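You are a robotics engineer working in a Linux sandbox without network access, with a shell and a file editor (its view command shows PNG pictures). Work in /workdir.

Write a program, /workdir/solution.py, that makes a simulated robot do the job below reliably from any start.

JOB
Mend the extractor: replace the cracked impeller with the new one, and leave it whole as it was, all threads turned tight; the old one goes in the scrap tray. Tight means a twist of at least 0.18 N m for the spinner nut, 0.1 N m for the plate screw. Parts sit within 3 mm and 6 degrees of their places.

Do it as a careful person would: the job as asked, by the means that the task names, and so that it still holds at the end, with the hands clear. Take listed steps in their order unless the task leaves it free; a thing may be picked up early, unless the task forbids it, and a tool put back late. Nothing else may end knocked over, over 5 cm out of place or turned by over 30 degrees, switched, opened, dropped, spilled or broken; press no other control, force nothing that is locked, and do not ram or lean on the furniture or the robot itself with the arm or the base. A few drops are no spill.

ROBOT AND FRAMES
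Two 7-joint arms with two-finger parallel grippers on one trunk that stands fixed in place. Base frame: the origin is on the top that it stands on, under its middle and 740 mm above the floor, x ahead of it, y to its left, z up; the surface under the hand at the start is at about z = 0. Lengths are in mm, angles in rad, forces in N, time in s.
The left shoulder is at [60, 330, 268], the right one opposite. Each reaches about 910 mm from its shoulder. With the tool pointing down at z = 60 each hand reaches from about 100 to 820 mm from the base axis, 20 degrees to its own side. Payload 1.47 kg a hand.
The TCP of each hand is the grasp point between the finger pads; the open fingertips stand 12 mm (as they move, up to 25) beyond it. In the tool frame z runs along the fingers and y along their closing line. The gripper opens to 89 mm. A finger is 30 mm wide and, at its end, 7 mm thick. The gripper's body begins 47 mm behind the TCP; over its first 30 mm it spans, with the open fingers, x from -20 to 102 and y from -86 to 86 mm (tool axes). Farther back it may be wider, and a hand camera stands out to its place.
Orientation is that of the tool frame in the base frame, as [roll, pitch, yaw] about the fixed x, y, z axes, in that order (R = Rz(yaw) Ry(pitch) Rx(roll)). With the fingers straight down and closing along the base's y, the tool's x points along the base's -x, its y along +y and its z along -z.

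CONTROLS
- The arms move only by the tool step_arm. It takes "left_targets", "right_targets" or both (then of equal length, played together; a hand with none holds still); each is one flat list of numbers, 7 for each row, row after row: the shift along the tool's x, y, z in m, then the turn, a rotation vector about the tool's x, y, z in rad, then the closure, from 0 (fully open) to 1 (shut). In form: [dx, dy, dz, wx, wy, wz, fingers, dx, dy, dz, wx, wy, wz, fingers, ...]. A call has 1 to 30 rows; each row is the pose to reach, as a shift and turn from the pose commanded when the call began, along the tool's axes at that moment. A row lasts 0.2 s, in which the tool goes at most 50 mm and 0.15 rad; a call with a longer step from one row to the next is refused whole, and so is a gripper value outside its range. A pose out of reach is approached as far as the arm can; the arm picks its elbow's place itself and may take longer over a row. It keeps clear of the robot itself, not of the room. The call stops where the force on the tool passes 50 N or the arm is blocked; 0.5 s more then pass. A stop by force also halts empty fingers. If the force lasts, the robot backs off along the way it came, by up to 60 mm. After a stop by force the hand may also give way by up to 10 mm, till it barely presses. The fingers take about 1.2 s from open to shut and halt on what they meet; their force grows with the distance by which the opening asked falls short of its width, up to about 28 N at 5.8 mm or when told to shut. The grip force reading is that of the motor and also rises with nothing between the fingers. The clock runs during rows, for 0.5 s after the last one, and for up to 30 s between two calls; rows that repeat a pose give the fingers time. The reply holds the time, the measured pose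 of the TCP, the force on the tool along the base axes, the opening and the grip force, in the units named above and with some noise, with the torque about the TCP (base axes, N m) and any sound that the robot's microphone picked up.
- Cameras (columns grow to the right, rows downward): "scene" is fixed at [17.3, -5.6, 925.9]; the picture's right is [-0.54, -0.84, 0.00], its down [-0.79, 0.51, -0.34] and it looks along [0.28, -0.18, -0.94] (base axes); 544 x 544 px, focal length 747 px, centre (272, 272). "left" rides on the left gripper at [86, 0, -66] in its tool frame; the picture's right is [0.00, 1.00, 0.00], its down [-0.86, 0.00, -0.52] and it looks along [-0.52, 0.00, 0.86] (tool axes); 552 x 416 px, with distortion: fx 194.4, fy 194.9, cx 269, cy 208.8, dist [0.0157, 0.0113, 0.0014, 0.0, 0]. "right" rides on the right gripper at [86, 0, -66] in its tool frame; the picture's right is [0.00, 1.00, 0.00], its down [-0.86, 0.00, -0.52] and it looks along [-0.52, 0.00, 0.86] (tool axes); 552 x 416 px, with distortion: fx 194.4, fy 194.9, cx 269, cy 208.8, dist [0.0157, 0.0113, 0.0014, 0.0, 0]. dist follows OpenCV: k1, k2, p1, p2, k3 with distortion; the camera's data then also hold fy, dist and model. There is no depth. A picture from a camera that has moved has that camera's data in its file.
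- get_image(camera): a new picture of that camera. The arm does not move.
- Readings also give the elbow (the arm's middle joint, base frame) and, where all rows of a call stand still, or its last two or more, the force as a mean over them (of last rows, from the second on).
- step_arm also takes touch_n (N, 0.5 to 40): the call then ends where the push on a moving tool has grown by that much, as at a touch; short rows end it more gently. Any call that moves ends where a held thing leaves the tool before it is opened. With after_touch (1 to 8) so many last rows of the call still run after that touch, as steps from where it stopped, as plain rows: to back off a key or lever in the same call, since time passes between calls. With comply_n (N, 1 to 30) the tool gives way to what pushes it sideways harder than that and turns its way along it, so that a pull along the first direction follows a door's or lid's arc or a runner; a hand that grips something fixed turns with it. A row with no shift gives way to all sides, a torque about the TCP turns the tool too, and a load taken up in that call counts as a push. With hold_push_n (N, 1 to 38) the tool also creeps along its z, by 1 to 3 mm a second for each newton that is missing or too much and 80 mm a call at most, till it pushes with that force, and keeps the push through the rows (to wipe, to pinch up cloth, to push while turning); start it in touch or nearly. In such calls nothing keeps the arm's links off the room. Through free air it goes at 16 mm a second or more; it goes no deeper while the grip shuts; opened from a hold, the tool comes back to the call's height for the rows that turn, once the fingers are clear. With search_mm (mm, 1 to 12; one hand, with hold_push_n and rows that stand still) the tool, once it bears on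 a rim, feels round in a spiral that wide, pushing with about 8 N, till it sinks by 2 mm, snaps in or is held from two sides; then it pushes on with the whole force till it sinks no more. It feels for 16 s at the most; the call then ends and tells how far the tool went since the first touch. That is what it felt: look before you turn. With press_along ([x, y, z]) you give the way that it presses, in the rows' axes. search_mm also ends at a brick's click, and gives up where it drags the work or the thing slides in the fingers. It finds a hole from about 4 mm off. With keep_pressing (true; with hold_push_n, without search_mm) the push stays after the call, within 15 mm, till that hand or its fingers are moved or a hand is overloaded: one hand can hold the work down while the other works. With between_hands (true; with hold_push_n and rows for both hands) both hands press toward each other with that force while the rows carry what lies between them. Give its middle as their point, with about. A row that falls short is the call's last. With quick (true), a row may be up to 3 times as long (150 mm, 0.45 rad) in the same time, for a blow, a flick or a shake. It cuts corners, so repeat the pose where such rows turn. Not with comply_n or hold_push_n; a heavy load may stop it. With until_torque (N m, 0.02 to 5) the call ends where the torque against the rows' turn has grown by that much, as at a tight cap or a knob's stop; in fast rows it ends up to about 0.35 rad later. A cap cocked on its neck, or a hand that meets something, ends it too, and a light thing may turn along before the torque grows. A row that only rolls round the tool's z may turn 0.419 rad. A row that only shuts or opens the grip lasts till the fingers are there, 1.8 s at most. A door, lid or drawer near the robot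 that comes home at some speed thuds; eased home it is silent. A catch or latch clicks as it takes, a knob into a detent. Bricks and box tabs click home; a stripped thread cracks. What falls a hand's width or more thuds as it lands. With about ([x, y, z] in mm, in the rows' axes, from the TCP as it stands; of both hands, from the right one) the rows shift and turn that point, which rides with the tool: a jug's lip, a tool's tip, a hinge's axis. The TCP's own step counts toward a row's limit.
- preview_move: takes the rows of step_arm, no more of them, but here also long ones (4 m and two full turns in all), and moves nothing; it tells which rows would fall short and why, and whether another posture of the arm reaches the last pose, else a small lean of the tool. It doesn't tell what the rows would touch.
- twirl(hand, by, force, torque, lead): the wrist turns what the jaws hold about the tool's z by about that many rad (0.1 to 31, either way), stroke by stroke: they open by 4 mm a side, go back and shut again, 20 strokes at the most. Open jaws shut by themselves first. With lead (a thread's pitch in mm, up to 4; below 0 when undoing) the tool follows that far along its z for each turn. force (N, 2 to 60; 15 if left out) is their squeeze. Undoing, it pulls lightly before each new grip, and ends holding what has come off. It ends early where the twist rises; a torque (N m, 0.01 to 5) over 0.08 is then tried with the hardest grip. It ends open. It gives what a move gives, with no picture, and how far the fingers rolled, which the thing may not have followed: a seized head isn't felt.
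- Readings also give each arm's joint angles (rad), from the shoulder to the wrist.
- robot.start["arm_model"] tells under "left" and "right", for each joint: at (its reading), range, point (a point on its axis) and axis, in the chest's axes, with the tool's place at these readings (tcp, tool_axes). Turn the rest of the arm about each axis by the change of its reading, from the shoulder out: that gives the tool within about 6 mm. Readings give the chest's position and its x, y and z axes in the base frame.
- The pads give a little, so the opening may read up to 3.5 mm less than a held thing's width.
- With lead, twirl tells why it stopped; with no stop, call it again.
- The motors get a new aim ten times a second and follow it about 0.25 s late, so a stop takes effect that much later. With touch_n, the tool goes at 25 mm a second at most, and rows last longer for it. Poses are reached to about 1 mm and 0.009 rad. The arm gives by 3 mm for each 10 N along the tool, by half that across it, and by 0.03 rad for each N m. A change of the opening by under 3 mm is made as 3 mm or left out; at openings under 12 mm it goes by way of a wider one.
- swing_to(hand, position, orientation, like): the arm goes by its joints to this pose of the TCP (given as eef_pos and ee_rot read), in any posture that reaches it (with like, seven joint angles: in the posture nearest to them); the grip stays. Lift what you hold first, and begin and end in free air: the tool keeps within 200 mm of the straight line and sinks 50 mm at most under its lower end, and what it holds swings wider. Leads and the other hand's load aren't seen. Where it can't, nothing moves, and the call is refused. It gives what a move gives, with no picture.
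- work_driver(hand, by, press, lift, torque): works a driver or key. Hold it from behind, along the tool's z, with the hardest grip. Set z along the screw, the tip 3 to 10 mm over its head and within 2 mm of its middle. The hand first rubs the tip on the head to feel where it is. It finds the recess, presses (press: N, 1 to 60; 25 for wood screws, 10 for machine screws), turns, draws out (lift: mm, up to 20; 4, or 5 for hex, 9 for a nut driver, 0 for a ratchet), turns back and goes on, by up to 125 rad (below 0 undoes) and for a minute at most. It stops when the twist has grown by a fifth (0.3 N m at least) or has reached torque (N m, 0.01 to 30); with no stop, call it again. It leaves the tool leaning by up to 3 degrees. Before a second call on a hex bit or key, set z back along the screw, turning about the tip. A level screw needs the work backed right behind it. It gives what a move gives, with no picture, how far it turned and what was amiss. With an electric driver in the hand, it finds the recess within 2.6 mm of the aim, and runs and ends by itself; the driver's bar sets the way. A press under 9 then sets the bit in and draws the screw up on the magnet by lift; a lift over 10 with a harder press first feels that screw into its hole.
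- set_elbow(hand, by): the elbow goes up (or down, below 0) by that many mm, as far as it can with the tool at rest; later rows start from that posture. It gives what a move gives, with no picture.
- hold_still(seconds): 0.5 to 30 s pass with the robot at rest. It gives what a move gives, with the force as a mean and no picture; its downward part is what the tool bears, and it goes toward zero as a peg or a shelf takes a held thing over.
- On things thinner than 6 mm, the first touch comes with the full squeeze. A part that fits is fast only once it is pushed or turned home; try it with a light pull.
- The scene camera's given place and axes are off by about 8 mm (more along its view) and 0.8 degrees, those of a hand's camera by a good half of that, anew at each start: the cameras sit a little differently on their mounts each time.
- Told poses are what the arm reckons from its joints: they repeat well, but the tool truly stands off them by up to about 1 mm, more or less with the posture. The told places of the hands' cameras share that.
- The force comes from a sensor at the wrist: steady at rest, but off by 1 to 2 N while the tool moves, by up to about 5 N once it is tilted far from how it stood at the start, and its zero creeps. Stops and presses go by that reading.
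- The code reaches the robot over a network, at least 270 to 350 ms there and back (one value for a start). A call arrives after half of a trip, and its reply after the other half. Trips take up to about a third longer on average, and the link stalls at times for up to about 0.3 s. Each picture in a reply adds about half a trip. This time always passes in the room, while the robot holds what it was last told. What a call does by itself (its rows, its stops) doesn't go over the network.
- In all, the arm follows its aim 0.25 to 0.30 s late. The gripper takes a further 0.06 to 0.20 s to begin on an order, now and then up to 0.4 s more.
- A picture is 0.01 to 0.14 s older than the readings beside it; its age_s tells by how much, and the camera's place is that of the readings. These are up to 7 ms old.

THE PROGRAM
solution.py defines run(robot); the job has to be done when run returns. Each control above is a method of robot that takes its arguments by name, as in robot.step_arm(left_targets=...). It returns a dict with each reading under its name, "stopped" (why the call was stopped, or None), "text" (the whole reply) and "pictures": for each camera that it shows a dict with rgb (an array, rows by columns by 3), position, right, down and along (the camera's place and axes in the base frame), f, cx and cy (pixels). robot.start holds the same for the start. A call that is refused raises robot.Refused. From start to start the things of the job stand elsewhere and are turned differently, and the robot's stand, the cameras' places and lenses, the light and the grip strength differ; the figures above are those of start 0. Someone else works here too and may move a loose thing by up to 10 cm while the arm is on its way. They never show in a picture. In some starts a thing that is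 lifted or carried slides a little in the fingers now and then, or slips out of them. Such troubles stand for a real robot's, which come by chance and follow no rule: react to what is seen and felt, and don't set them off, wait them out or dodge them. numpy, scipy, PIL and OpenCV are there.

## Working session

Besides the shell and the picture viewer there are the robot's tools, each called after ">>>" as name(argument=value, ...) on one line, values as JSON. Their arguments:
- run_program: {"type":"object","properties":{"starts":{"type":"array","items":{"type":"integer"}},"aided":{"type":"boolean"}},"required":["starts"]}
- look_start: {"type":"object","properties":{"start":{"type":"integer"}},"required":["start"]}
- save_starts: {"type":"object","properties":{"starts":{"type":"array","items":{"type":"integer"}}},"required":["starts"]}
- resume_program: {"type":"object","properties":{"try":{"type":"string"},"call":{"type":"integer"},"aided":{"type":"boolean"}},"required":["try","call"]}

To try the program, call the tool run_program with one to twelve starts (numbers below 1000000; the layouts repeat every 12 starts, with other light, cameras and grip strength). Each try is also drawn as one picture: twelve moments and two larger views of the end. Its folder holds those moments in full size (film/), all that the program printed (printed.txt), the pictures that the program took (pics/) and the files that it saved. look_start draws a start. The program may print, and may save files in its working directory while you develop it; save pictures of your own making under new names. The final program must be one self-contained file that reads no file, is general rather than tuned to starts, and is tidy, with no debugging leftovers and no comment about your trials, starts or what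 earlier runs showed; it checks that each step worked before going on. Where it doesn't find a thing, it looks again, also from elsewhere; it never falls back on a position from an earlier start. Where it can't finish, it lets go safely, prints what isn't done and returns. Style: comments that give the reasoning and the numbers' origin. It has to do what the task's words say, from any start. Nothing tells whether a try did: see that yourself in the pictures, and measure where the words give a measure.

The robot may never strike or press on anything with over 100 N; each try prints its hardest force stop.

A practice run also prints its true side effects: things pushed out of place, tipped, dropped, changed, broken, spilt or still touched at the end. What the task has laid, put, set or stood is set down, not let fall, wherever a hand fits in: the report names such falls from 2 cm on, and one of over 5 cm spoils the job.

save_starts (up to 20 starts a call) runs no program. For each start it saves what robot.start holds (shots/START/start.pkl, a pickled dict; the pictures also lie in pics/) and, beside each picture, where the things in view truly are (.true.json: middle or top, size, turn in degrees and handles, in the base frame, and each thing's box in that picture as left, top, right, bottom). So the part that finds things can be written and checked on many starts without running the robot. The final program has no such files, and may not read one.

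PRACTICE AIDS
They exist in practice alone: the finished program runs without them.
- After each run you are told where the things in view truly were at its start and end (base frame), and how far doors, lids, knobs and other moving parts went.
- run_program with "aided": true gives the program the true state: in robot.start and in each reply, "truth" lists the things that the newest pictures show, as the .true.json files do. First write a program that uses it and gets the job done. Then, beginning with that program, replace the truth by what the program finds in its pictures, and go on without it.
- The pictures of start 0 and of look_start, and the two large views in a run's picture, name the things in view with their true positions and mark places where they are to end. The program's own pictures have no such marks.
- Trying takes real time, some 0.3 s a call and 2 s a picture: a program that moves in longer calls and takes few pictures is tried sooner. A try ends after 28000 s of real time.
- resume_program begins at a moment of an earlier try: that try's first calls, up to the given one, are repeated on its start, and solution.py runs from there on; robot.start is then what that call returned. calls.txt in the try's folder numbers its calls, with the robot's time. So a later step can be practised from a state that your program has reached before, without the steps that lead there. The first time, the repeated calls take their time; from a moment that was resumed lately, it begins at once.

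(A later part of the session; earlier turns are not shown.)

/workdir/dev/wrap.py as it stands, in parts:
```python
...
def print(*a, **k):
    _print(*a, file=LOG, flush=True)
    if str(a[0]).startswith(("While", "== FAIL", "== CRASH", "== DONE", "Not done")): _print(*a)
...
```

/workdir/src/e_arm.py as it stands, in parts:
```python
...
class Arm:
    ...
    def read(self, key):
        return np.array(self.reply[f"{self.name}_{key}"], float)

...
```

```bash
cd /workdir && cat src/e_arm.py
```

```text
# ---------------------------------------------------------------------------------- the arms

REST_JOINTS = [0.0, -0.6, 0.0, 1.87, 0.0, 1.87, -0.45]  # of either arm at its rest, elbow up


class Arm:
    """One arm: turns absolute poses into the relative rows of step_arm and keeps the readings.

    aim is the pose last commanded; load is the part in the fingers, held its pose in the hand, and
    taken_at where it was gripped.
    """

    def __init__(self, robot, name):
        self.robot, self.name, self.reply = robot, name, robot.start
        model = robot.start["arm_model"][name]
        self.shoulder = np.add(robot.start["chest position"], model["point"][0])
        self.side = np.sign(self.shoulder[1])
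        self.rest = pose((310, 330 * self.side), 470, -0.45 * self.side)  # the other wrist passes under it
        # Which way round the wrist is wound shows only in the last joint's reading.
        wound = self.azimuth(self.read("eef_pos")) - model["axis"][0][2] * self.read("joint angles")[6]
        self.aim = pose((0, 0), 0, wound)
        self.aim = self.pose
        self.opening = OPEN
        self.mount, self.idle = np.zeros(6), 0.0
        self.load = self.held = self.taken_at = self.other = None

    def read(self, key):
        return np.array(self.reply[f"{self.name}_{key}"], float)

    @property
    def pose(self):
        axes = Rotation.from_euler("xyz", self.read("ee_rot")).as_matrix() @ FLIP
        return pose_of(self.read("eef_pos"), axes, self.aim[3])

    @property
    def width(self):
        return float(self.read("grip_width"))

    @property
    def push(self):
        """The force with which the tool bears down; below 0 it pulls."""
        return float(self.read("ft_force")[2])

    @property
    def at_work(self):
        return np.linalg.norm(self.aim[:3] - self.rest[:3]) > 10

    def azimuth(self, point):
        return np.arctan2(point[1] - self.shoulder[1], point[0] - self.shoulder[0])

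    def radius(self, point):
        return np.hypot(point[0] - self.shoulder[0], point[1] - self.shoulder[1])

    def unwound(self, point, yaw):
        """Of the yaws a full turn apart, the one that twists the wrist least at that point."""
        return self.azimuth(point) + wrap(yaw - self.azimuth(point))

    def carrying(self, poses):
        """The tool poses that put the load at these poses."""
        grip = inverse(self.held)
        return np.reshape([compose(p, grip) for p in np.atleast_2d(poses)], np.shape(poses))

    def load_pose(self):
        return compose(self.pose, self.held)

    @property
    def load_yaw(self):
        return compose(self.aim, self.held)[3]

    def rows(self, poses):
        start = frame(self.aim) @ FLIP
        shifts = (poses[:, :3] - self.aim[:3]) @ start / 1000
        turns = Rotation.from_matrix(start.T @ frame(poses) @ FLIP).as_rotvec()
        # A rotation vector flips at half a turn; the rows must run on through it.
        flipped = turns[:, 2] * (poses[:, 3] - self.aim[3]) > 1
        turns[flipped] *= 1 - 2 * np.pi / np.linalg.norm(turns[flipped], axis=1, keepdims=True)
        return {self.name + "_targets": np.c_[shifts, turns, np.full(len(poses), 1 - self.opening / OPEN)].ravel().tolist()}

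    def reaches(self, way):
        """Whether the arm can go from its aim along these corners."""
        for count in (30, 12):
            poses = polyline([self.aim, *way], 40, 0.5)
            poses = poses[np.unique(np.linspace(0, len(poses) - 1, count).round().astype(int))]
            try:
                return "would fall short" not in self.robot.preview_move(**self.rows(poses))["text"]
            except self.robot.Refused:
                pass
        return False

    def play(self, poses, **options):
        """Goes through the poses; tells whether a touch or twist that was asked for ended it."""
        poses = np.array(poses, ndmin=2)
        for batch in np.array_split(poses, np.ceil(len(poses) / 30)):
            path = [self.aim, *batch]
            if "hold_push_n" in options:
                options["press_along"] = (-frame(self.aim)[2] @ FLIP).tolist()
            self.reply = self.robot.step_arm(**self.rows(batch), **options)
            stopped, self.aim = self.reply["stopped"], batch[-1].copy()
            if stopped or "out of reach" in self.reply["text"]:
                # After a touch the commanded pose lies on the path; after other stops it is the measured one.
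                path = polyline(path, 0.5)
                off = path - self.pose
                self.aim = path[np.argmin(np.linalg.norm(off[:, :3], axis=1) + 20 * np.abs(wrap(off[:, 3])))]
                if not stopped or "row's line" not in stopped:
                    self.aim = self.pose
                if not stopped or "asked" not in stopped:
                    raise Trouble(f"{self.name} hand: {stopped or 'a pose was out of reach'}")
                return True
            if "hold_push_n" in options:  # the push stays, and the arm gives by 0.3 mm for each N
                poses[:, 2] += self.pose[2] - 0.3 * self.push - self.aim[2]
                self.aim = batch[-1].copy()
            elif np.linalg.norm(self.read("ft_force")) < 2:
                self.aim += 0.25 * (self.pose - self.aim)  # wears off what earlier stops left unknown
        return False

    def move(self, goal, step=30.0, **options):
        return self.play(line(self.aim, goal, step), **options)

    def rise(self, by, step=20.0, **options):
        return self.move(at_height(self.aim, self.aim[2] + by), step, **options)

    def wait(self, rows=3, **options):
        self.play([self.aim] * rows, **options)

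    def align(self, goal):
        """Comes down to a pose in free air, and once more where the joints' play left the load off it."""
        point, aim = (0, 0, 0) if self.load is None else self.held[:3], goal
        for _ in range(3):
            self.play([*line(self.aim, at_height(aim, aim[2] + 3), 15), aim, aim])
            miss = place(goal, point) - place(self.pose, point)
            if np.hypot(*miss[:2]) < 0.5:
                break
            aim = self.aim + 0.8 * np.r_[miss, goal[3] - self.pose[3], 0, 0]

    def grip(self, opening):
        if opening != self.opening:
            self.opening = opening
            self.play(self.aim)

    def roll(self, yaw, step, climb=0.0, rest=1, **options):
        """Turns the load to this yaw about the vertical through it, step rad a row at most, and rests for some rows.

        Nothing else changes on the way, or until_torque would take a side load for a twist.
        """
        start = compose(self.aim, self.held)
        axis = pose(start, start[2], 0)
        tool = compose(inverse(axis), self.aim)
        rows = [compose(turn, tool) for turn in line(axis, pose(axis, axis[2] + climb, yaw - start[3]), turn=step)]
        try:
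            return self.play(rows + rows[-1:] * rest, **options)
        except self.robot.Refused:  # only a tool that rolls about its own z may take steps over 0.15 rad
            if step <= 0.14:
                raise
            return self.roll(yaw, 0.14, climb, rest, **options)

    def unflip(self):
        """Where the shoulder has turned over on a far move, which costs much of its reach, swings it back."""
        if abs(self.read("joint angles")[2]) > QUARTER:
            with suppress(self.robot.Refused):
                self.reply = self.robot.swing_to(hand=self.name, position=self.read("eef_pos").tolist(),
                                                 orientation=self.read("ee_rot").tolist(), like=REST_JOINTS)
                self.aim = self.pose

    def look(self):
        return View(self.robot.get_image(camera=self.name)["pictures"][self.name], self.pose, self.width, self.mount)

    @property
    def twist(self):
        """The torque on the tool about the vertical since the last tare."""
        return self.read("moment")[2] - self.idle

    def tare(self):
        self.idle += self.twist
```

```bash
cd /workdir && for s in $(seq 180 191); do echo "--- $s"; grep -E "^While|^Not done|^== FAILED|^== DONE" runs/050_start$s/log.txt | cut -c1-150 | uniq -c | head -12; done; for s in $(seq 156 167); do echo "--- $s"; grep -E "^While|^Not done|^== FAILED|^== DONE" runs/048_start$s/log.txt | cut -c1-150 | uniq -c | head -8; done
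```

```text
--- 180
      1 While undoing the plate screws: there is no room to turn the driver.
      5 While undoing the plate screws: no hand can reach the driver.
      1 == FAILED undoing the plate screws
--- 181
      6 While undoing the plate screws: no hand can reach the driver.
      1 == FAILED undoing the plate screws
--- 182
--- 183
--- 184
      1 While undoing the plate screws: the driver is not in the hand as it should be.
      1 While freeing the hands: left hand: stopped in row 25 (left hand): the held thing left the tool; the commanded pose is now the measured one.
      2 While freeing the hands: the driver has fallen over.
      1 == FAILED undoing the plate screws
--- 185
      1 == DONE
--- 186
      1 While putting on the plate: the plate doesn't go into its place.
      5 While putting on the plate: the fingers don't get hold of the plate.
      1 == FAILED putting on the plate
--- 187
      6 While tightening the plate screws: the driver's tip and the screw are not where they should be.
      1 == FAILED tightening the plate screws
--- 188
      1 == DONE
--- 189
      1 While putting on the plate: the plate doesn't go into its place.
      3 While putting on the plate: the fingers don't get hold of the plate.
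      2 While putting on the plate: the plate is not to be seen.
      1 == FAILED putting on the plate
--- 190
      1 While finding the things: the left camera's pictures of the grille don't agree.
--- 191
      1 == DONE
--- 156
      4 While finding the things: the right camera's pictures of the grille don't agree.
      1 While finding the things: the left camera's pictures of the grille don't agree.
      1 While finding the things: the right camera's pictures of the grille don't agree.
      1 == FAILED finding the things
--- 157
      1 While taking off the grille: right hand: stopped in row 17 (right hand): the held thing left the tool; the commanded pose is now the measured one.
      1 == DONE
--- 158
      1 == DONE
--- 159
      6 While tightening the plate screws: the driver's tip and the screw are not where they should be.
      1 == FAILED tightening the plate screws
--- 160
      1 == DONE
--- 161
      1 While putting in the new impeller: no hand can reach the new impeller.
      6 While tightening the plate screws: the driver's tip and the screw are not where they should be.
      1 == FAILED tightening the plate screws
--- 162
      6 While tightening the plate screws: the driver's tip and the screw are not where they should be.
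      1 == FAILED tightening the plate screws
--- 163
      1 == DONE
--- 164
      1 == DONE
--- 165
      1 While putting on the plate: left hand: stopped in row 11 (left hand): the force on the tool passed its limit at 50 N (the readings are from after the 
      1 While putting on the plate: the fingers don't get hold of the plate.
      6 While tightening the plate screws: the driver's tip and the screw are not where they should be.
      1 == FAILED tightening the plate screws
--- 166
      1 == DONE
--- 167
      1 == DONE
```

```bash
cd /workdir && sed -n 283,482p src/g_job.py
```

```text
    def tighten(self, arm, end, step, press, torque):
        """Turns the load clockwise toward the yaw end; tells whether the twist reached that torque twice in a row.

        Only a twist that is felt on the move counts: at rest the fan creeps round and takes it off.
        """
        def bites(yaw, step):
            return arm.roll(yaw, step, hold_push_n=press, until_torque=max(torque - arm.twist, torque / 2))

        while arm.load_yaw > end + 0.03:
            if bites(max(end, arm.load_yaw - 2.4), step):  # as far as fits into one call
                arm.wait(2, hold_push_n=press)
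                if bites(arm.load_yaw - 0.4, 0.05):
                    return True
        return False

    def take_driver(self):
        """Draws the driver from its stand. If it slides in the fingers, it goes straight back for a new grip."""
        arm = self.fetch(self.driver, self.driver_choices)
        start, width, held = arm.aim, arm.width, arm.held
        self.driver_turn, self.driver_lean = start[3] - self.stand.pose[3], np.hypot(*start[4:])
        self.lift(arm, POST_TOP + 15)
        try:
            self.check_load(arm)
            # In a sound grip the tip is within 4 mm of where it should be.
            if abs(arm.width - width) > 0.5 or np.linalg.norm((arm.held - held)[:3]) > 6:
                raise Trouble("the driver slid in the fingers")
        except Trouble:
            if arm.width > self.driver.grip_width / 2:
                arm.move(start, 5, touch_n=10)
                if arm.pose[2] < start[2] + 40:  # the tip is well inside the bore
                    self.release(arm)
            raise
        return arm

    def gauge_driver(self, arm, mark, at, beside):
        """Stands the driver's tip beside a mark, and measures both in one picture; returns the mark's pose.

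        The touch gives the tip's height, which the camera can hardly tell from its place.
        """
        self.check_load(arm)
        arm.move(arm.carrying(at_height(beside, beside[2] + 14)))
        self.lower(arm, at_height(beside, beside[2] - 6))
        arm.wait(4, hold_push_n=5)
        view, stands = arm.look(), arm.load_pose()
        arm.rise(16, 6)
        whole = Part("driver", 17, 205, QUARTER, self.driver.edges + TIP)
        tip, share = fit([view], whole, at_height(stands, beside[2]), np.array([4, 2, 0, 0.02, 0.04, 0.005]), 5)
        found, seen = fit([view], mark, at, np.array([1, 1, 1, 0, 0, 0]), 4)
        if abs(stands[2] - beside[2]) > 8 or min(share, seen) < AGREE:
            raise Trouble(f"the driver's tip and the {mark.name} are not where they should be")
        arm.held = compose(inverse(view.tool), tip)
        return found

    def stow_driver(self, arm):
        def bore():
            at = self.driver.at
            return pose(at, at[2], arm.unwound(at, at[3] + self.driver_turn + aside))

        for _ in range(3):
            for aside in (0, 0.3, -0.3):
                if self.bring(arm, bore(), POST_TOP + 15):
                    break
            else:
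                raise Trouble("there is no way back to the stand")
            self.locate(arm, self.stand)
            if self.over(arm, bore(), POST_TOP + 15):
                break
        mouth = at_height(bore(), POST_TOP)
        mouth[:2] = self.gauge_driver(arm, BORE_MOUTH, mouth, compose(mouth, pose((0, 10), 0, 0)))[:2]
        self.seat(arm, at_height(mouth, POST_TOP - 15), POST_TOP + 4)
        # The bore is long and close, so it takes some force to set a leaning driver upright.
        for radius in (0, 2, 4):
            if radius:
                self.wiggle(arm, radius, force=6)
            if self.lower(arm, at_height(mouth, self.driver.home), 10) < 6:
                return self.release(arm)
        raise Trouble("the driver sticks in its stand")

    def turn_screws(self, undo):
        todo = [k for k in (0, 1) if (self.turns[k] < SCREW_TURNS or self.caught[k] if undo else not self.tight[k])]
        if not todo:
            return
        self.right_screws()
        arm = self.take_driver()
        for k in todo:
            try:
                if not any(self.turn_screw(arm, k, undo) for _ in range(5)):
                    raise Trouble("a plate screw doesn't " + ("come out" if undo else "go tight"))
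            finally:
                self.astray[k] = not undo and not self.tight[k] and self.turns[k] > SCREW_TURNS - 1.5
        self.stow_driver(arm)

    def aim_driver(self, arm, k, undo):
        """Sets the driver's tip over a screw; returns the screw's axis and the yaws at which a stroke starts and ends."""
        for _ in range(3):
            start, end = self.begin_strokes(arm, self.screw_at(k), (SCREW_IN, CARRY), undo)
            self.locate(arm, self.housing)
            if self.over(arm, self.screw_at(k), CARRY):
                break
        aside = 18 * np.sign(np.sin(self.housing.pose[3] - start) + 1e-9)  # the shaft mustn't hide the screw
        beside = pose(self.screw_at(k, aside=aside), PLATE_TOP, start)
        axis = self.gauge_driver(arm, SCREW_HEAD, self.screw_at(k, self.levels[k]), beside)
        if np.linalg.norm(arm.held[:3]) > self.driver.grip_height + 17:  # the fingers are then on its cap
            raise Trouble("the driver has slid too far down the fingers")
        if np.hypot(*arm.held[4:]) < self.driver_lean - 0.08:  # the hand needs most of its lean to reach the stand
            raise Trouble("the driver has swivelled in the fingers")
        arm.align(arm.carrying(pose(axis, SCREW_OUT + SCREW_RECESS + 3, start)))
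        return axis, start, end

    def enter_recess(self, arm, axis, level, undo):
        arm.tare()
        self.lower(arm, pose(axis, level, 0))
        arm.wait(2, hold_push_n=7)
        # A twist to and fro would make a free screw catch its thread and jam.
        free = level > SCREW_OUT - 1.5
        if arm.load_pose()[2] > level + 1.5 and not (free and undo):
            self.wiggle(arm, 1.0, 0 if free or undo else 0.2, 4)

    def leave_recess(self, arm, axis, level):
        """Slowly, lest the tip take a free screw along."""
        arm.move(arm.carrying(pose(axis, max(arm.load_pose()[2], level) + SCREW_RECESS + 3, arm.load_yaw)), 2)

    def turn_screw(self, arm, k, undo):
        """Turns a screw free or tight; gives up where the tip's height shows that it left the recess or slid.

        Strokes of whole quarter turns keep the cross in line with its recess.
        """
        axis, start, end = self.aim_driver(arm, k, undo)
        if self.caught[k]:  # a screw that has only just caught its thread jams, but runs true once it is further in
            arm.roll(min(start + np.pi, end), 0.4)
            self.enter_recess(arm, axis, self.levels[k], False)
            arm.roll(start, 0.2, hold_push_n=7, until_torque=0.15)
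            self.turns[k], self.caught[k] = SCREW_TURNS - 1.2, False
            self.leave_recess(arm, axis, self.levels[k])
            arm.roll(start, 0.4)
        turn, done = (end - start) / (2 * np.pi), False
        for _ in range(int((SCREW_TURNS + 2.5) / abs(turn))):
            level = self.levels[k]
            self.enter_recess(arm, axis, level, undo)
            if undo:  # from 0.3 N m on the fan turns along, which only the first loosening may take
                self.tight[k] = False
                bites = arm.roll(end, 0.4, hold_push_n=7, until_torque=0.15 if level > SCREW_IN + 2 else 0.5)
            else:  # fast rows overshoot, so they are kept for where the screw is far from home
                near = level + SCREW_PITCH * turn < SCREW_IN + 1
                bites = self.tighten(arm, end, 0.12 if near else 0.4, 9, 0.16)
            tip = arm.load_pose()[2]
            top = tip > SCREW_OUT - 1.5
            expected = np.clip(level + SCREW_PITCH * turn, SCREW_IN, SCREW_OUT)
            lost = abs(tip - expected) > 1.5 + self.doubts[k]
            if lost:  # the screw may or may not have turned along
                self.levels[k], self.doubts[k] = (level + expected) / 2, self.doubts[k] + 0.4
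            else:
                self.levels[k], self.doubts[k] = np.clip(tip, SCREW_IN, SCREW_OUT), 0.0
                # The count of turns has to agree with the height, but a free screw rises no further.
                shown, turns = (tip - SCREW_IN) / SCREW_PITCH, self.turns[k] + (arm.load_yaw - start) / (2 * np.pi)
                self.turns[k] = np.clip(turns, shown - 0.6, np.inf if top else shown + 0.7)
                self.tight[k] = not undo and bites and tip < SCREW_IN + 1.2
                self.caught[k] = undo and bites and top
                done = self.turns[k] >= SCREW_TURNS and not self.caught[k] if undo else self.tight[k]
            if bites and top and not undo:  # it went in askew
                arm.roll(start, 0.2, hold_push_n=4, until_torque=0.15)
            self.leave_recess(arm, axis, level)
            if lost or done or bites:
                break
            arm.roll(start, 0.4)
        arm.move(arm.carrying(pose(axis, CARRY, arm.load_yaw)), 2)
        return done

    def nut_holds(self, arm):
        """Whether the nut is on its thread: a pull of 2 mm then takes about 5 N."""
        start = arm.pose
        arm.play([at_height(arm.aim, start[2] + up) for up in (0, 1, 2.2, 2.2, 2.2)])
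        holds = arm.pose[2] < start[2] + 1.2
        if holds:
            arm.move(at_height(arm.aim, start[2]))
        return holds

    def regrip_nut(self, arm, axis, yaw):
        arm.grip(STROKE_OPENING)
        arm.held = inverse(pose((0, 0), self.nut.grip_height, 0))
        arm.move(arm.carrying(pose(axis, self.nut.seat[2], arm.load_yaw)))
        arm.roll(yaw, 0.4)
        arm.tare()
        arm.grip(0)
        if abs(arm.width - self.nut.grip_width) > 3:
            raise Trouble("the fingers lost the nut")

    def nut_swing(self, arm):
        held = inverse(pose((0, 0), self.nut.grip_height, 0))
        return next(self.swings(arm, held, self.housing.pose, (self.nut.home, CARRY)), None)

    def grip_nut(self):
        """Grips the nut on its shaft at the start of an undoing stroke; returns the arm and that stroke's yaws."""
        def choices():
            ways = best_first([(np.ptp(swing) - arm.radius(self.housing.pose) / 1000, arm, swing)
                               for arm in self.arms for swing in [self.nut_swing(arm)] if swing])
            height = self.nut.seat[2] + self.nut.grip_height
            return [(arm, pose(self.housing.pose, height, swing[0])) for arm, swing in ways]
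```

```bash
cd /workdir && cat src/f_hands.py
```

```text
# ---------------------------------------------------------------------------------- handling

HOVER = 66.0  # over a grip: the fingertips then clear even the driver's cap
CARRY = 78.0  # a load's underside on its way: over the housing's rim and every loose part
AGREE = 0.5   # share of a part's edge points that must agree for it to count as seen
SURE = 0.7    # and for one picture to prove that it has moved: two sides of four fit in a wrong place too
HANDY = 330.0  # from its own base, where a hand has the most room to turn


def best_first(ways):
    """Sorts (merit, ...) tuples and drops the merits."""
    return [way[1:] for way in sorted(ways, key=lambda way: -way[0])]


class Hands:
    """Finding, fetching, carrying and placing the parts, with whichever arm has the room."""

    def __init__(self, robot):
        left, right = self.arms = Arm(robot, "left"), Arm(robot, "right")
        left.other, right.other = right, left
        parts = make_parts()
        self.housing, self.grille, self.plate, self.nut, self.old, self.new, self.tray, self.stand, self.driver = parts
        self.room = Room(self.arms, parts)
        self.closed = self.nut_on = True
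        self.fallen = None  # (arm, part, where it was missed) until that part is found again

    # ------------------------------------------------------------------------------ moving

    def travel(self, arm, goal, opening=None, then=(), alone=True):
        """Takes the hand to goal, if there is a clear way and the poses after it are in reach too."""
        if alone:
            self.retire(arm.other)
        other = arm.other.aim, arm.other.width
        for way in islice(self.room.routes(arm, arm.aim, goal, max(arm.width, opening or 0), other), 8):
            if arm.reaches([*way[1:], *then]):
                arm.opening = arm.opening if opening is None else opening
                # Each corner is held for a row, for the arm follows late and would cut it.
                legs = [[*line(a, b, 25 if arm.load else 40, 0.14), b] for a, b in zip(way, way[1:]) if np.any(a != b)]
                arm.play(sum(legs, []) + [goal])
                return True
        return False

    def retire(self, arm):
        if arm.at_work and not self.travel(arm, arm.rest, alone=False):
            raise Trouble(f"the {arm.name} hand has no way back to its rest")
        arm.unflip()

    # ------------------------------------------------------------------------------ looking

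    def look(self, arm):
        view = arm.look()
        if arm.load:
            view.hide(arm.load, arm.load_pose())
        return view

    def outlooks(self, arm, *spots):
        """Pictures from where the hand is, then of the spots from higher up, other sides and the other hand."""
        yield self.look(arm)
        for arm in [arm] if arm.load else [arm, arm.other]:
            for turn, spot in product((0.7, -0.7, 2.0, -2.0), spots):
                yaw = arm.azimuth(spot) + turn  # the camera looks back, from 190 ahead of the TCP to 280 behind
                goals = [pose(spot[:2] + ahead * heading(yaw), 300, yaw) for ahead in (60, 140, -40, -120)]
                if any(self.room.clearance(arm, goal, OPEN)[0] > 10 and self.travel(arm, goal) for goal in goals):
                    yield self.look(arm)

    def locate(self, arm, part):
        """Measures where the part, or what it sits in, now is; someone may have moved it by 100 mm.

        Returns the last picture.
        """
        if part.pose is None:
            return self.locate(arm, part.host)
        shape = self.grille if part is self.housing and self.closed else part
        last, views = at_height(part.pose, part.pose[2] + (shape.home if shape is not part else 0)), []
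        for view in self.outlooks(arm, last):
            views.append(view)
            guess, _ = search(views, shape, last[2], last, 130 * min(len(views), 4) ** 0.5)
            guess[3] = last[3] + (wrap(guess[3] - last[3], shape.period) if shape.period else 0)
            found, share = max((fit(views, shape, start) for start in (last, guess)), key=lambda result: result[1])
            if share > (AGREE if len(views) > 1 or np.linalg.norm((found - last)[:2]) < 4 else SURE):
                part.pose = at_height(found, part.pose[2])
                return view
        raise Trouble(f"the {part.name} is not to be seen")

    def fastened(self, part):
        return part is self.grille and self.closed or part is self.nut and self.nut_on

    def find_fallen(self, arm, part, missed):
        """Looks for a part that slipped out on its way: it may be back in its place, on the table or on the fan."""
        part.pose = None
        home, way = part.at, missed - arm.taken_at
        if part is self.driver:  # the next grip shows whether it slid back down its bore
            if np.hypot(*(missed - home)[:2]) > 5:
                raise Trouble("the driver has fallen over")
            return
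        part.pose = pose(missed, 0, missed[3])
        spots, views = [missed, arm.taken_at] if np.hypot(*way[:2]) > 100 else [missed], []
        for view in self.outlooks(arm, *spots):
            for other in (self.grille, self.plate, self.nut, self.old, self.new):
                if other.aside and other is not part:
                    view.hide(other, other.pose)
            views.append(view)
            if len(views) <= len(spots):  # it takes two pictures to tell the height
                continue
            half = np.abs(way[:2]) / 2 + 90 + 20 * len(views)
            guesses = [search(views, part, z, missed - way / 2, half)[0] for z in (0, home[2], SHAFT_TOP, RIM)]
            found, share = max((fit(views, part, guess, FALLEN) for guess in guesses), key=lambda result: result[1])
            seated, seated_share = fit(views, part, home)
            back = seated_share > max(share - 0.1, AGREE) and np.linalg.norm((seated - home)[:3]) < 4
            if back and (self.fastened(part) or part not in (self.grille, self.nut)):
                part.pose = None
                return
            if share > AGREE:
                found[3] = missed[3] + (wrap(found[3] - missed[3], part.period) if part.period else 0)
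                part.pose = pose(found, 0, found[3]) if found[2] < 6 else found
                return
        raise Trouble(f"the {part.name} fell and is not to be seen")

    def check_load(self, arm, exact=True):
        """Measures how the load lies in the fingers, where it may have slid. Only an exact job needs to see it."""
        part, view = arm.load, arm.look()
        grip = pose((0, 0), part.grip_height, -arm.held[3])

        def merit(result):  # of two fits that are about as good, the one that moved less
            moved = compose(result[0], grip) - compose(compose(view.tool, arm.held), grip)
            return result[1] - 0.02 * min(np.linalg.norm(moved[:3]), 6) - np.hypot(*moved[4:])

        # A slide down the fingers looks much like one toward the camera, so it is the last thing tried.
        for slides in ([(0, 0), (-6, 0), (6, 0)], [(x, z) for x in (0, -6, 6) for z in (0, 6, -6, -12, -18)]):
            guesses = [compose(view.tool, arm.held + [x, 0, z, 0, 0, 0]) for x, z in slides]
            found, share = max((fit([view], part, guess, play, 10, about=grip) for guess in guesses
                                for play in (part.play * [1, 1, 1, 1, 0, 0], part.play)), key=merit)
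            if share > AGREE:
                break
        if abs(arm.width - part.grip_width) > 4 or exact and share < 0.4:
            raise Trouble(f"the {part.name} is not in the hand as it should be")
        if share >= 0.4:
            arm.held = compose(inverse(view.tool), found)

    # ------------------------------------------------------------------------------ gripping

    def grips(self, arm, part, at, lean=0.0):
        """Tool poses that grip the part at that pose, the room that each has, and how handy each is."""
        height = at[2] + part.grip_height + 12 * abs(lean)  # a leaning fingertip dips with its corner
        yaws = arm.unwound(at, at[3] + part.grip_turns)
        tools = np.array([pose(at, height, yaw, lean * heading(yaw)) for yaw in yaws])
        room = np.min([self.room.clearance(arm, tools + [0, 0, up, 0, 0, 0], part.opening, [at, part.at])
                       for up in (0, 90)], 0)
        strain = 4 * np.abs(yaws - arm.azimuth(at)) + np.abs(arm.radius(at) - HANDY) / 40
        return tools, room, np.minimum(room, 30) - strain

    def choices(self, part, end=None, leans=(0.0, 0.12, 0.22)):
        """Ways (arm, tool pose) to grip the part that will also do at the pose end(arm), the best first.

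        Near its own base an arm has room only if the hand leans away from it.
        """
        for lean in leans:
            found = []
            for arm in self.arms:
                tools, room, merit = self.grips(arm, part, part.at, lean)
                if end:  # a round part may be turned at will on its way
                    _, end_room, end_merit = self.grips(arm, part, end(arm), lean)
                    room = np.minimum(room, end_room if part.period else end_room.max())
                    merit = merit + (end_merit if part.period else end_merit.max())
                found += [(m + 5 * arm.at_work, arm, tool) for m, r, tool in zip(merit, room, tools) if r > 5]
            yield from best_first(found)[:8]

    def fetch(self, part, choices):
        """Grips the part in the first of choices() that can be reached; returns the arm."""
        for _ in range(4):
            before = part.at
            for arm, tool in islice(choices(), 24):
                if self.travel(arm, at_height(tool, tool[2] + HOVER), part.opening, [tool]):
                    break
            else:
                raise Trouble(f"no hand can reach the {part.name}")
            grip = compose(inverse(before), tool)
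            self.locate(arm, part)
            tool = compose(part.at, grip)
            tool[3] = arm.aim[3] + wrap(tool[3] - arm.aim[3])
            hover = at_height(tool, tool[2] + HOVER)
            if np.linalg.norm(hover[:3] - arm.aim[:3]) > 12 or abs(hover[3] - arm.aim[3]) > 0.15:
                continue  # it isn't where it was: choose and look again
            arm.align(hover)
            if not arm.rise(-HOVER, 5, touch_n=5):
                arm.grip(0)
                if abs(arm.width - part.grip_width) < 3:
                    at = part.at
                    if part is self.driver or not part.period:  # these count their yaw from the hand's
                        at[3] = tool[3]
                    arm.load, arm.held, arm.taken_at = part, compose(inverse(tool), at), at
                    arm.held[3] = wrap(arm.held[3])
                    return arm
                arm.grip(part.opening)
            arm.move(hover, 10)
        raise Trouble(f"the fingers don't get hold of the {part.name}")

    def lift(self, arm, to=CARRY):
        """Lifts the load, the first 24 mm gently. What is held back is set down again and let go."""
        part, start = arm.load, arm.aim
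        if arm.rise(24, 2.5, touch_n=7):
            arm.move(start, 2.5)
            if not part.aside:
                self.closed |= part is self.grille
                self.nut_on |= part is self.nut
            self.release(arm, 0 if part.aside else None)
            raise Stuck(f"the {part.name} doesn't come free")
        part.pose = None
        arm.rise(max(to - arm.load_pose()[2], 1), 12)

    # ------------------------------------------------------------------------------ placing

    def bring(self, arm, at, height=CARRY):
        """Carries the load to that height over the pose."""
        return self.travel(arm, arm.carrying(at_height(at, height)), then=[arm.carrying(at)])

    def bring_handily(self, arm, at):
        """Carries the load over the pose, with a yaw that suits the arm; returns that pose, or None."""
        if arm.load.period:
            yaws = [arm.unwound(at, at[3] - arm.held[3]) + arm.held[3]]
        else:
            tools, _, merit = self.grips(arm, arm.load, at, -arm.held[4])
            yaws = tools[np.argsort(-merit)[:5], 3]
        return next((goal for goal in (pose(at, at[2], yaw) for yaw in yaws) if self.bring(arm, goal)), None)

    def over(self, arm, at, height):
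        """Whether the load hangs at that height over the pose, which a new look may have moved."""
        return np.linalg.norm(arm.load_pose()[:3] - [at[0], at[1], height]) < 12

    def lower(self, arm, at, force=3.0, step=4.0):
        """Lowers the load till it bears on something; returns how far it then is over that pose."""
        arm.rise(at[2] - 4 - arm.load_pose()[2], step, touch_n=force)
        return arm.load_pose()[2] - at[2]

    def wiggle(self, arm, radius, twist=0.0, force=3.0):
        """Presses lightly and goes once round a small circle, so that the load finds its way in."""
        angles = np.linspace(0, 2 * np.pi, 17)
        steps = np.zeros((17, 6))
        steps[:, :2], steps[:, 3] = heading(angles).T, twist * np.sin(3 * angles)
        circle = arm.carrying(compose(arm.aim, arm.held) + radius * steps)
        arm.play(polyline([arm.aim, *circle, arm.aim], turn=0.14), hold_push_n=force)

    def seat(self, arm, at, above, slack=2.5, twist=0.0):
        """Lowers the load from that height into a close fit; where it hangs on the rim, it is wiggled in."""
        arm.align(arm.carrying(at_height(at, above)))
        for radius in (1.0, 1.5, 2.2, 3.0):
            if self.lower(arm, at) < slack:
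                return
            self.wiggle(arm, radius, twist)
        if self.lower(arm, at) > slack:
            raise Trouble(f"the {arm.load.name} doesn't go into its place")

    def release(self, arm, loose_at=None):
        """Lets go; a part that isn't in its place keeps its pose, at the height loose_at."""
        part, at = arm.load, arm.load_pose()
        part.pose = None if loose_at is None else pose(at, loose_at, at[3])
        arm.load = None
        arm.grip(part.opening)
        arm.rise(HOVER, 15)

    def can_park(self, arm, part):
        """Whether the arm has some choice of spots for the part."""
        return len(list(islice(self.room.free_spots(arm, part, arm.rest, -part.grip_turns[0]), 6))) == 6

    def park(self, arm, near=None):
        """Sets the load down on a free spot of the table."""
        part = arm.load
        for at in islice(self.room.free_spots(arm, part, arm.aim if near is None else near, arm.held[3]), 0, 60, 4):
            if self.room.table_room(at[None]) and self.bring(arm, at):
                self.check_load(arm, exact=False)
                arm.move(arm.carrying(at_height(at, 50)), 15)
                if self.lower(arm, at) < SCREW_HANG + 3:
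                    return self.release(arm, 0)
                arm.move(arm.carrying(at_height(at, CARRY)), 15)
                self.room.table &= np.linalg.norm(MAP - at[:3], axis=-1) > part.half[0]  # something lies there
        raise Trouble(f"there is no free spot for the {part.name}")
```

```bash
cd /workdir && cat dev/e35.py | head -30; cat dev/wrap.py; grep -n "moved" runs/050_start180/log.txt | awk '{for(i=1;i<=NF;i++) if($i=="moved" && $(i+1)>8) print}' | cut -c1-160 | head
```

```text
import h,sys; from h import *
for s in map(int,sys.argv[2:]):
    S=shots(int(sys.argv[1]),s); last={}
    for k,P in enumerate(S):
        seen={}
        for t in P.get('truth') or []:
            if 'centre' not in t or t['name'] in('plate screw',): continue
            c=np.r_[t['centre'],t['yaw'],t['tilt']]
            if t['name'] in ('screwdriver stand','scrap tray','fan housing','new impeller') and (t['name'] not in last or np.abs(c-last[t['name']])[[0,1,2,4]].max()>3):
                if t['name'] in last: print(s,'shot',k,'call',P['call'],'step',P['step'],t['name'],last[t['name']],'->',c)
                last[t['name']]=c


# ======================= development wrapper (not part of the final program) =======================
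import pickle, time, traceback, sys
np.set_printoptions(precision=2, suppress=True, linewidth=220)
_print = print; LOG = open("log.txt", "w")
def print(*a, **k):
    _print(*a, file=LOG, flush=True)
    if str(a[0]).startswith(("While", "== FAIL", "== CRASH", "== DONE", "Not done")): _print(*a)
SHOTS = []; TRUTH = {}; STATE = {}
TN = {"screw": "plate screw", "housing": "fan housing", "grille": "fan grille", "plate": "inlet plate", "nut": "spinner nut", "old impeller": "cracked impeller",
      "new impeller": "new impeller", "tray": "scrap tray", "stand": "screwdriver stand", "driver": "cross screwdriver"}
def fp(p): return "(%.1f %.1f %.1f y%.1f l%.1f,%.1f)" % (*p[:3], *np.degrees(p[3:6]))
_play, _look, _fit, _search, _reaches = Arm.play, Arm.look, fit, search, Arm.reaches
CALLS = [0]
class Counting:
    def __init__(s, r): s.r = r; s.start = r.start; s.Refused = r.Refused
    def __getattr__(s, n):
        f = getattr(s.r, n)
        def g(**k):
            out = f(**k); CALLS[0] += 1; STATE["last"] = out
            return out
        return g
def play(self, poses, **o):
    who = [f.name for f in traceback.extract_stack(limit=14)[:-1] if f.name not in ("move", "rise", "wait", "<lambda>", "roll")][-1]
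    try:
        return _play(self, poses, **o)
    except self.robot.Refused as e: print("    refused", str(e)[:150]); raise
    finally:
        r = self.reply; heard = " ".join(x for x in r["text"].split("\n") if x.startswith("heard"))
        print("  #%d t%.0f %s %s n%d %s %s F%s Mz%.2f w%.1f J%d/%d/%d %s %s" % (CALLS[0], r["clock"], self.name[0], who, len(np.atleast_2d(poses)),
              ",".join("%s%g" % (k[0], v) for k, v in o.items() if k != "press_along"), fp(self.pose), np.round(self.read("ft_force"), 1), self.read("moment")[2], self.width, *np.degrees(self.read("joint angles")[1:4]),
              (r["stopped"] or "")[11:75], heard), flush=True)
def look(self):
    v = _look(self); r = STATE["last"]; P = dict(r["pictures"][self.name])
    P.update(cam=self.name, pose=v.tool, w=self.width, truth=r.get("truth"), mount=self.mount.copy(), call=CALLS[0], step=STATE.get("step"),
             load=self.load and self.load.name, held=None if self.load is None else self.held.copy(), who=[f.name for f in traceback.extract_stack(limit=7)[:-1]])
    SHOTS.append(P); TRUTH.clear()
    for t in r.get("truth") or []:
        if "centre" in t: TRUTH.setdefault(t["name"], []).append(t)
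    if "plate screw" in TRUTH and STATE.get("step", 0) > 1: print("      screws", [(t["centre"], t["foot_top_z"], t["tilt"]) for t in TRUTH["plate screw"]])
    return v
def fit(views, part, guess, *a, **k):
    t0 = time.process_time(); p, s = _fit(views, part, guess, *a, **k); e = ""
    for t in sorted(TRUTH.get(TN.get(part.name), []), key=lambda t: np.linalg.norm(p[:2] - t["centre"][:2]))[:1]:
        c = np.array(t["centre"][:2], float); y = np.radians(t["yaw"])
        if part.name == "housing": c -= 17 * heading(y + QUARTER)
        mid = place(p, (0, 0, part.height / 2))
        e = "err %s dyaw %.1f true z %s tilt %s" % (mid[:2] - c, np.degrees(wrap(p[3] - y, QUARTER)) if part.period else 0, t["foot_top_z"], t["tilt"])
    print("    fit[%d] %s x%d %s share %.2f moved %.1f %s" % (len(SHOTS) - 1, part.name, len(views), fp(p), s, np.linalg.norm((p - guess)[:3]), e), flush=True)
    return p, s
def search(views, part, *a):
    p, s = _search(views, part, *a); print("    search %s %s %.2f" % (part.name, fp(p), s)); return p, s
def reaches(self, way):
    ok = _reaches(self, way)
    if not ok: print("    unreachable", self.name, len(way), fp(way[-1]), STATE["last"]["text"][:150].replace("\n", " | "))
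    return ok
Arm.play, Arm.look, Arm.reaches = play, look, reaches
def snapshot(job):
    return dict(seat=job.nut.seat.copy(), parts={p.name: p.pose for p in job.room.parts}, arms={a.name: dict(mount=a.mount.copy(), aim=a.aim.copy(), opening=a.opening, load=a.load and a.load.name, held=a.held) for a in job.arms},
                room=(job.room.easel, job.room.table, job.room.walls), job={k: (v.copy() if isinstance(v, (list, np.ndarray)) else v) for k, v in vars(job).items() if k in KEEP})
KEEP = ("astray", "doubts", "caught", "tight", "turns", "closed", "levels", "nut_on", "slid", "driver_turn", "driver_lean")
def run(robot):
    robot = Counting(robot); job = Job(robot); snaps = {}; first = 0
    if RESUME:
        first = RESUME[1]; S = pickle.loads(RESUME[0])
        for p in job.room.parts: p.pose = S["parts"][p.name]
        for a in job.arms:
            d = S["arms"][a.name]; a.mount[:] = d["mount"]; a.aim = d["aim"]; a.opening = d["opening"]; a.held = d["held"]
            a.load = next((p for p in job.room.parts if p.name == d["load"]), None)
        job.room.easel, job.room.table, job.room.walls = S["room"]; vars(job).update(S["job"]); job.nut.seat = S["seat"]
    try:
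        for k, (name, step) in enumerate(job.steps()):
            if k < first: continue
            if k >= STOP: break
            STATE["step"] = k; snaps[k] = (CALLS[0], pickle.dumps(snapshot(job)))
            print("== STEP %d %s at call %d cpu %.0f" % (k, name, CALLS[0], time.process_time()), flush=True)
            if not job.attempt(name, step):
                print("== FAILED", name); break
            if k == 0: print("   easel", job.room.easel, "sides", job.room.walls, "fan", fp(job.housing.pose), "mounts", [a.mount * [1, 1, 1, 57.3, 57.3, 57.3] for a in job.arms])
        else: print("== DONE")
    except Exception: print("== CRASH"); print(traceback.format_exc()); _print(traceback.format_exc()[-500:])
    snaps["end"] = (CALLS[0], pickle.dumps(snapshot(job)))
    pickle.dump(SHOTS, open("shots.pkl", "wb")); pickle.dump(snaps, open("snaps.pkl", "wb"))
35:    fit[8] grille x3 (220.0 -172.5 57.7 y78.1 l0.0,0.0) share 0.91 moved 12.2 
65:    fit[13] new impeller x14 (189.3 23.8 0.0 y0.0 l0.0,0.0) share 0.96 moved 11.5 
67:    fit[13] stand x14 (49.5 -527.7 0.0 y-120.0 l0.0,0.0) share 0.45 moved 15.5 
113:    fit[17] driver x1 (91.0 -512.4 99.5 y-120.9 l1.0,1.6) share 0.79 moved 10.9 
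125:    fit[19] driver x1 (205.8 -231.6 78.3 y-101.6 l-0.2,-1.0) share 0.68 moved 8.2 
153:    fit[22] driver x1 (207.7 -227.7 79.4 y-100.8 l0.0,-0.3) share 0.80 moved 8.1 
192:    fit[25] driver x1 (206.6 -228.2 79.4 y-100.8 l0.3,0.2) share 0.84 moved 8.3 
291:    fit[32] driver x1 (94.5 -507.4 97.8 y-120.8 l-0.1,0.1) share 0.85 moved 9.4 
292:    fit[32] driver x1 (95.2 -505.6 101.1 y-120.8 l-1.1,-1.8) share 0.84 moved 10.7 
```

```bash
cd /workdir && for r in 048 050; do for d in runs/${r}_start*; do echo -n "$d: "; grep -E "fit\[" $d/log.txt | awk '{for(i=1;i<=NF;i++) if($i=="share") s=$(i+1); for(i=1;i<=NF;i++) if($i=="moved" && $(i+1)>12 && s>0.7) printf "%s%s:%s ", $2, $1, $(i+1)}' | cut -c1-200; echo; done; done
```

```text
runs/048_start156: 
runs/048_start157: grillefit[17]:14.4 

runs/048_start158: driverfit[40]:14.2 

runs/048_start159: newfit[13]:16.7 driverfit[31]:13.4 

runs/048_start160: 
runs/048_start161: 
runs/048_start162: 
runs/048_start163: 
runs/048_start164: newfit[13]:13.3 

runs/048_start165: 
runs/048_start166: 
runs/048_start167: driverfit[28]:13.8 

runs/050_start180: grillefit[8]:12.2 

runs/050_start181: trayfit[13]:13.2 

runs/050_start182: 
runs/050_start183: 
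runs/050_start184: 
runs/050_start185: newfit[13]:12.3 

runs/050_start186: 
runs/050_start187: 
runs/050_start188: 
runs/050_start189: 
runs/050_start190: 
runs/050_start191: 
```

```bash
cd /workdir && cat > dev/jumps.py <<'E'
import re,sys,glob,numpy as np
for r in sys.argv[1:]:
  for d in sorted(glob.glob(f'runs/{r}_start*')):
    last={}; out=[]; step=0; best={}
    L=open(d+'/log.txt').read().split('\n')
    for i,l in enumerate(L):
        if l.startswith('== STEP'): step=int(l.split()[2])
        m=re.match(r'\s+fit\[(\d+)\] (housing|tray|stand|new impeller|grille|plate|nut) x\d+ \((\S+) (\S+) (\S+) .*share (\S+)',l)
        if m and float(m[6])>0.7 and step>0:
            p=np.array([float(m[3]),float(m[4])]); n=m[2]; z=float(m[5])
            if n in('grille','plate','nut','new impeller') and z>8: continue
            if n in last and np.linalg.norm(p-last[n])>15: out.append(f's{step} {n} {last[n].round()}->{p.round()}')
            last[n]=p
    print(d[5:],out)
E
python3 dev/jumps.py 048 050 047 046 | cut -c1-250
```

```text
048_start156 []
048_start157 ['s7 nut [ 279. -220.]->[ 362. -259.]']
048_start158 []
048_start159 []
048_start160 []
048_start161 ['s6 new impeller [122. 131.]->[ 84. 183.]', 's6 new impeller [ 84. 184.]->[480. 200.]']
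048_start162 []
048_start163 []
048_start164 []
048_start165 []
048_start166 []
048_start167 []
050_start180 ['s2 housing [ 220. -170.]->[ 150. -202.]']
050_start181 []
050_start182 []
050_start183 []
050_start184 []
050_start185 ['s10 grille [301. 180.]->[385. 161.]']
050_start186 []
050_start187 []
050_start188 ['s7 nut [ 300. -260.]->[ 366. -192.]']
050_start189 []
050_start190 []
050_start191 []
047_start144 []
047_start145 []
047_start146 []
047_start147 []
047_start148 []
047_start149 []
047_start150 []
047_start151 []
047_start152 ['s2 housing [ 192. -133.]->[ 204. -112.]']
047_start153 []
047_start154 []
047_start155 []
046_start132 []
046_start133 ['s8 plate [ 520. -441.]->[160.  80.]']
046_start134 []
046_start135 ['s8 plate [300. 300.]->[587. 165.]']
046_start136 []
046_start137 []
046_start138 []
046_start139 ['s8 plate [480. 421.]->[ 300. -300.]']
046_start140 ['s6 new impeller [290.  82.]->[354.  53.]']
046_start141 ['s4 plate [120. 600.]->[176. 558.]', 's4 plate [176. 558.]->[119. 600.]', 's4 plate [119. 600.]->[121. 580.]', 's4 plate [121. 580.]->[120. 599.]', 's4 plate [120. 600.]->[139. 580.]', 's4 plate [139. 580.]->[118. 600.]', 's8 plate [119
046_start142 []
046_start143 ['s4 plate [379. 340.]->[395. 320.]']
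```

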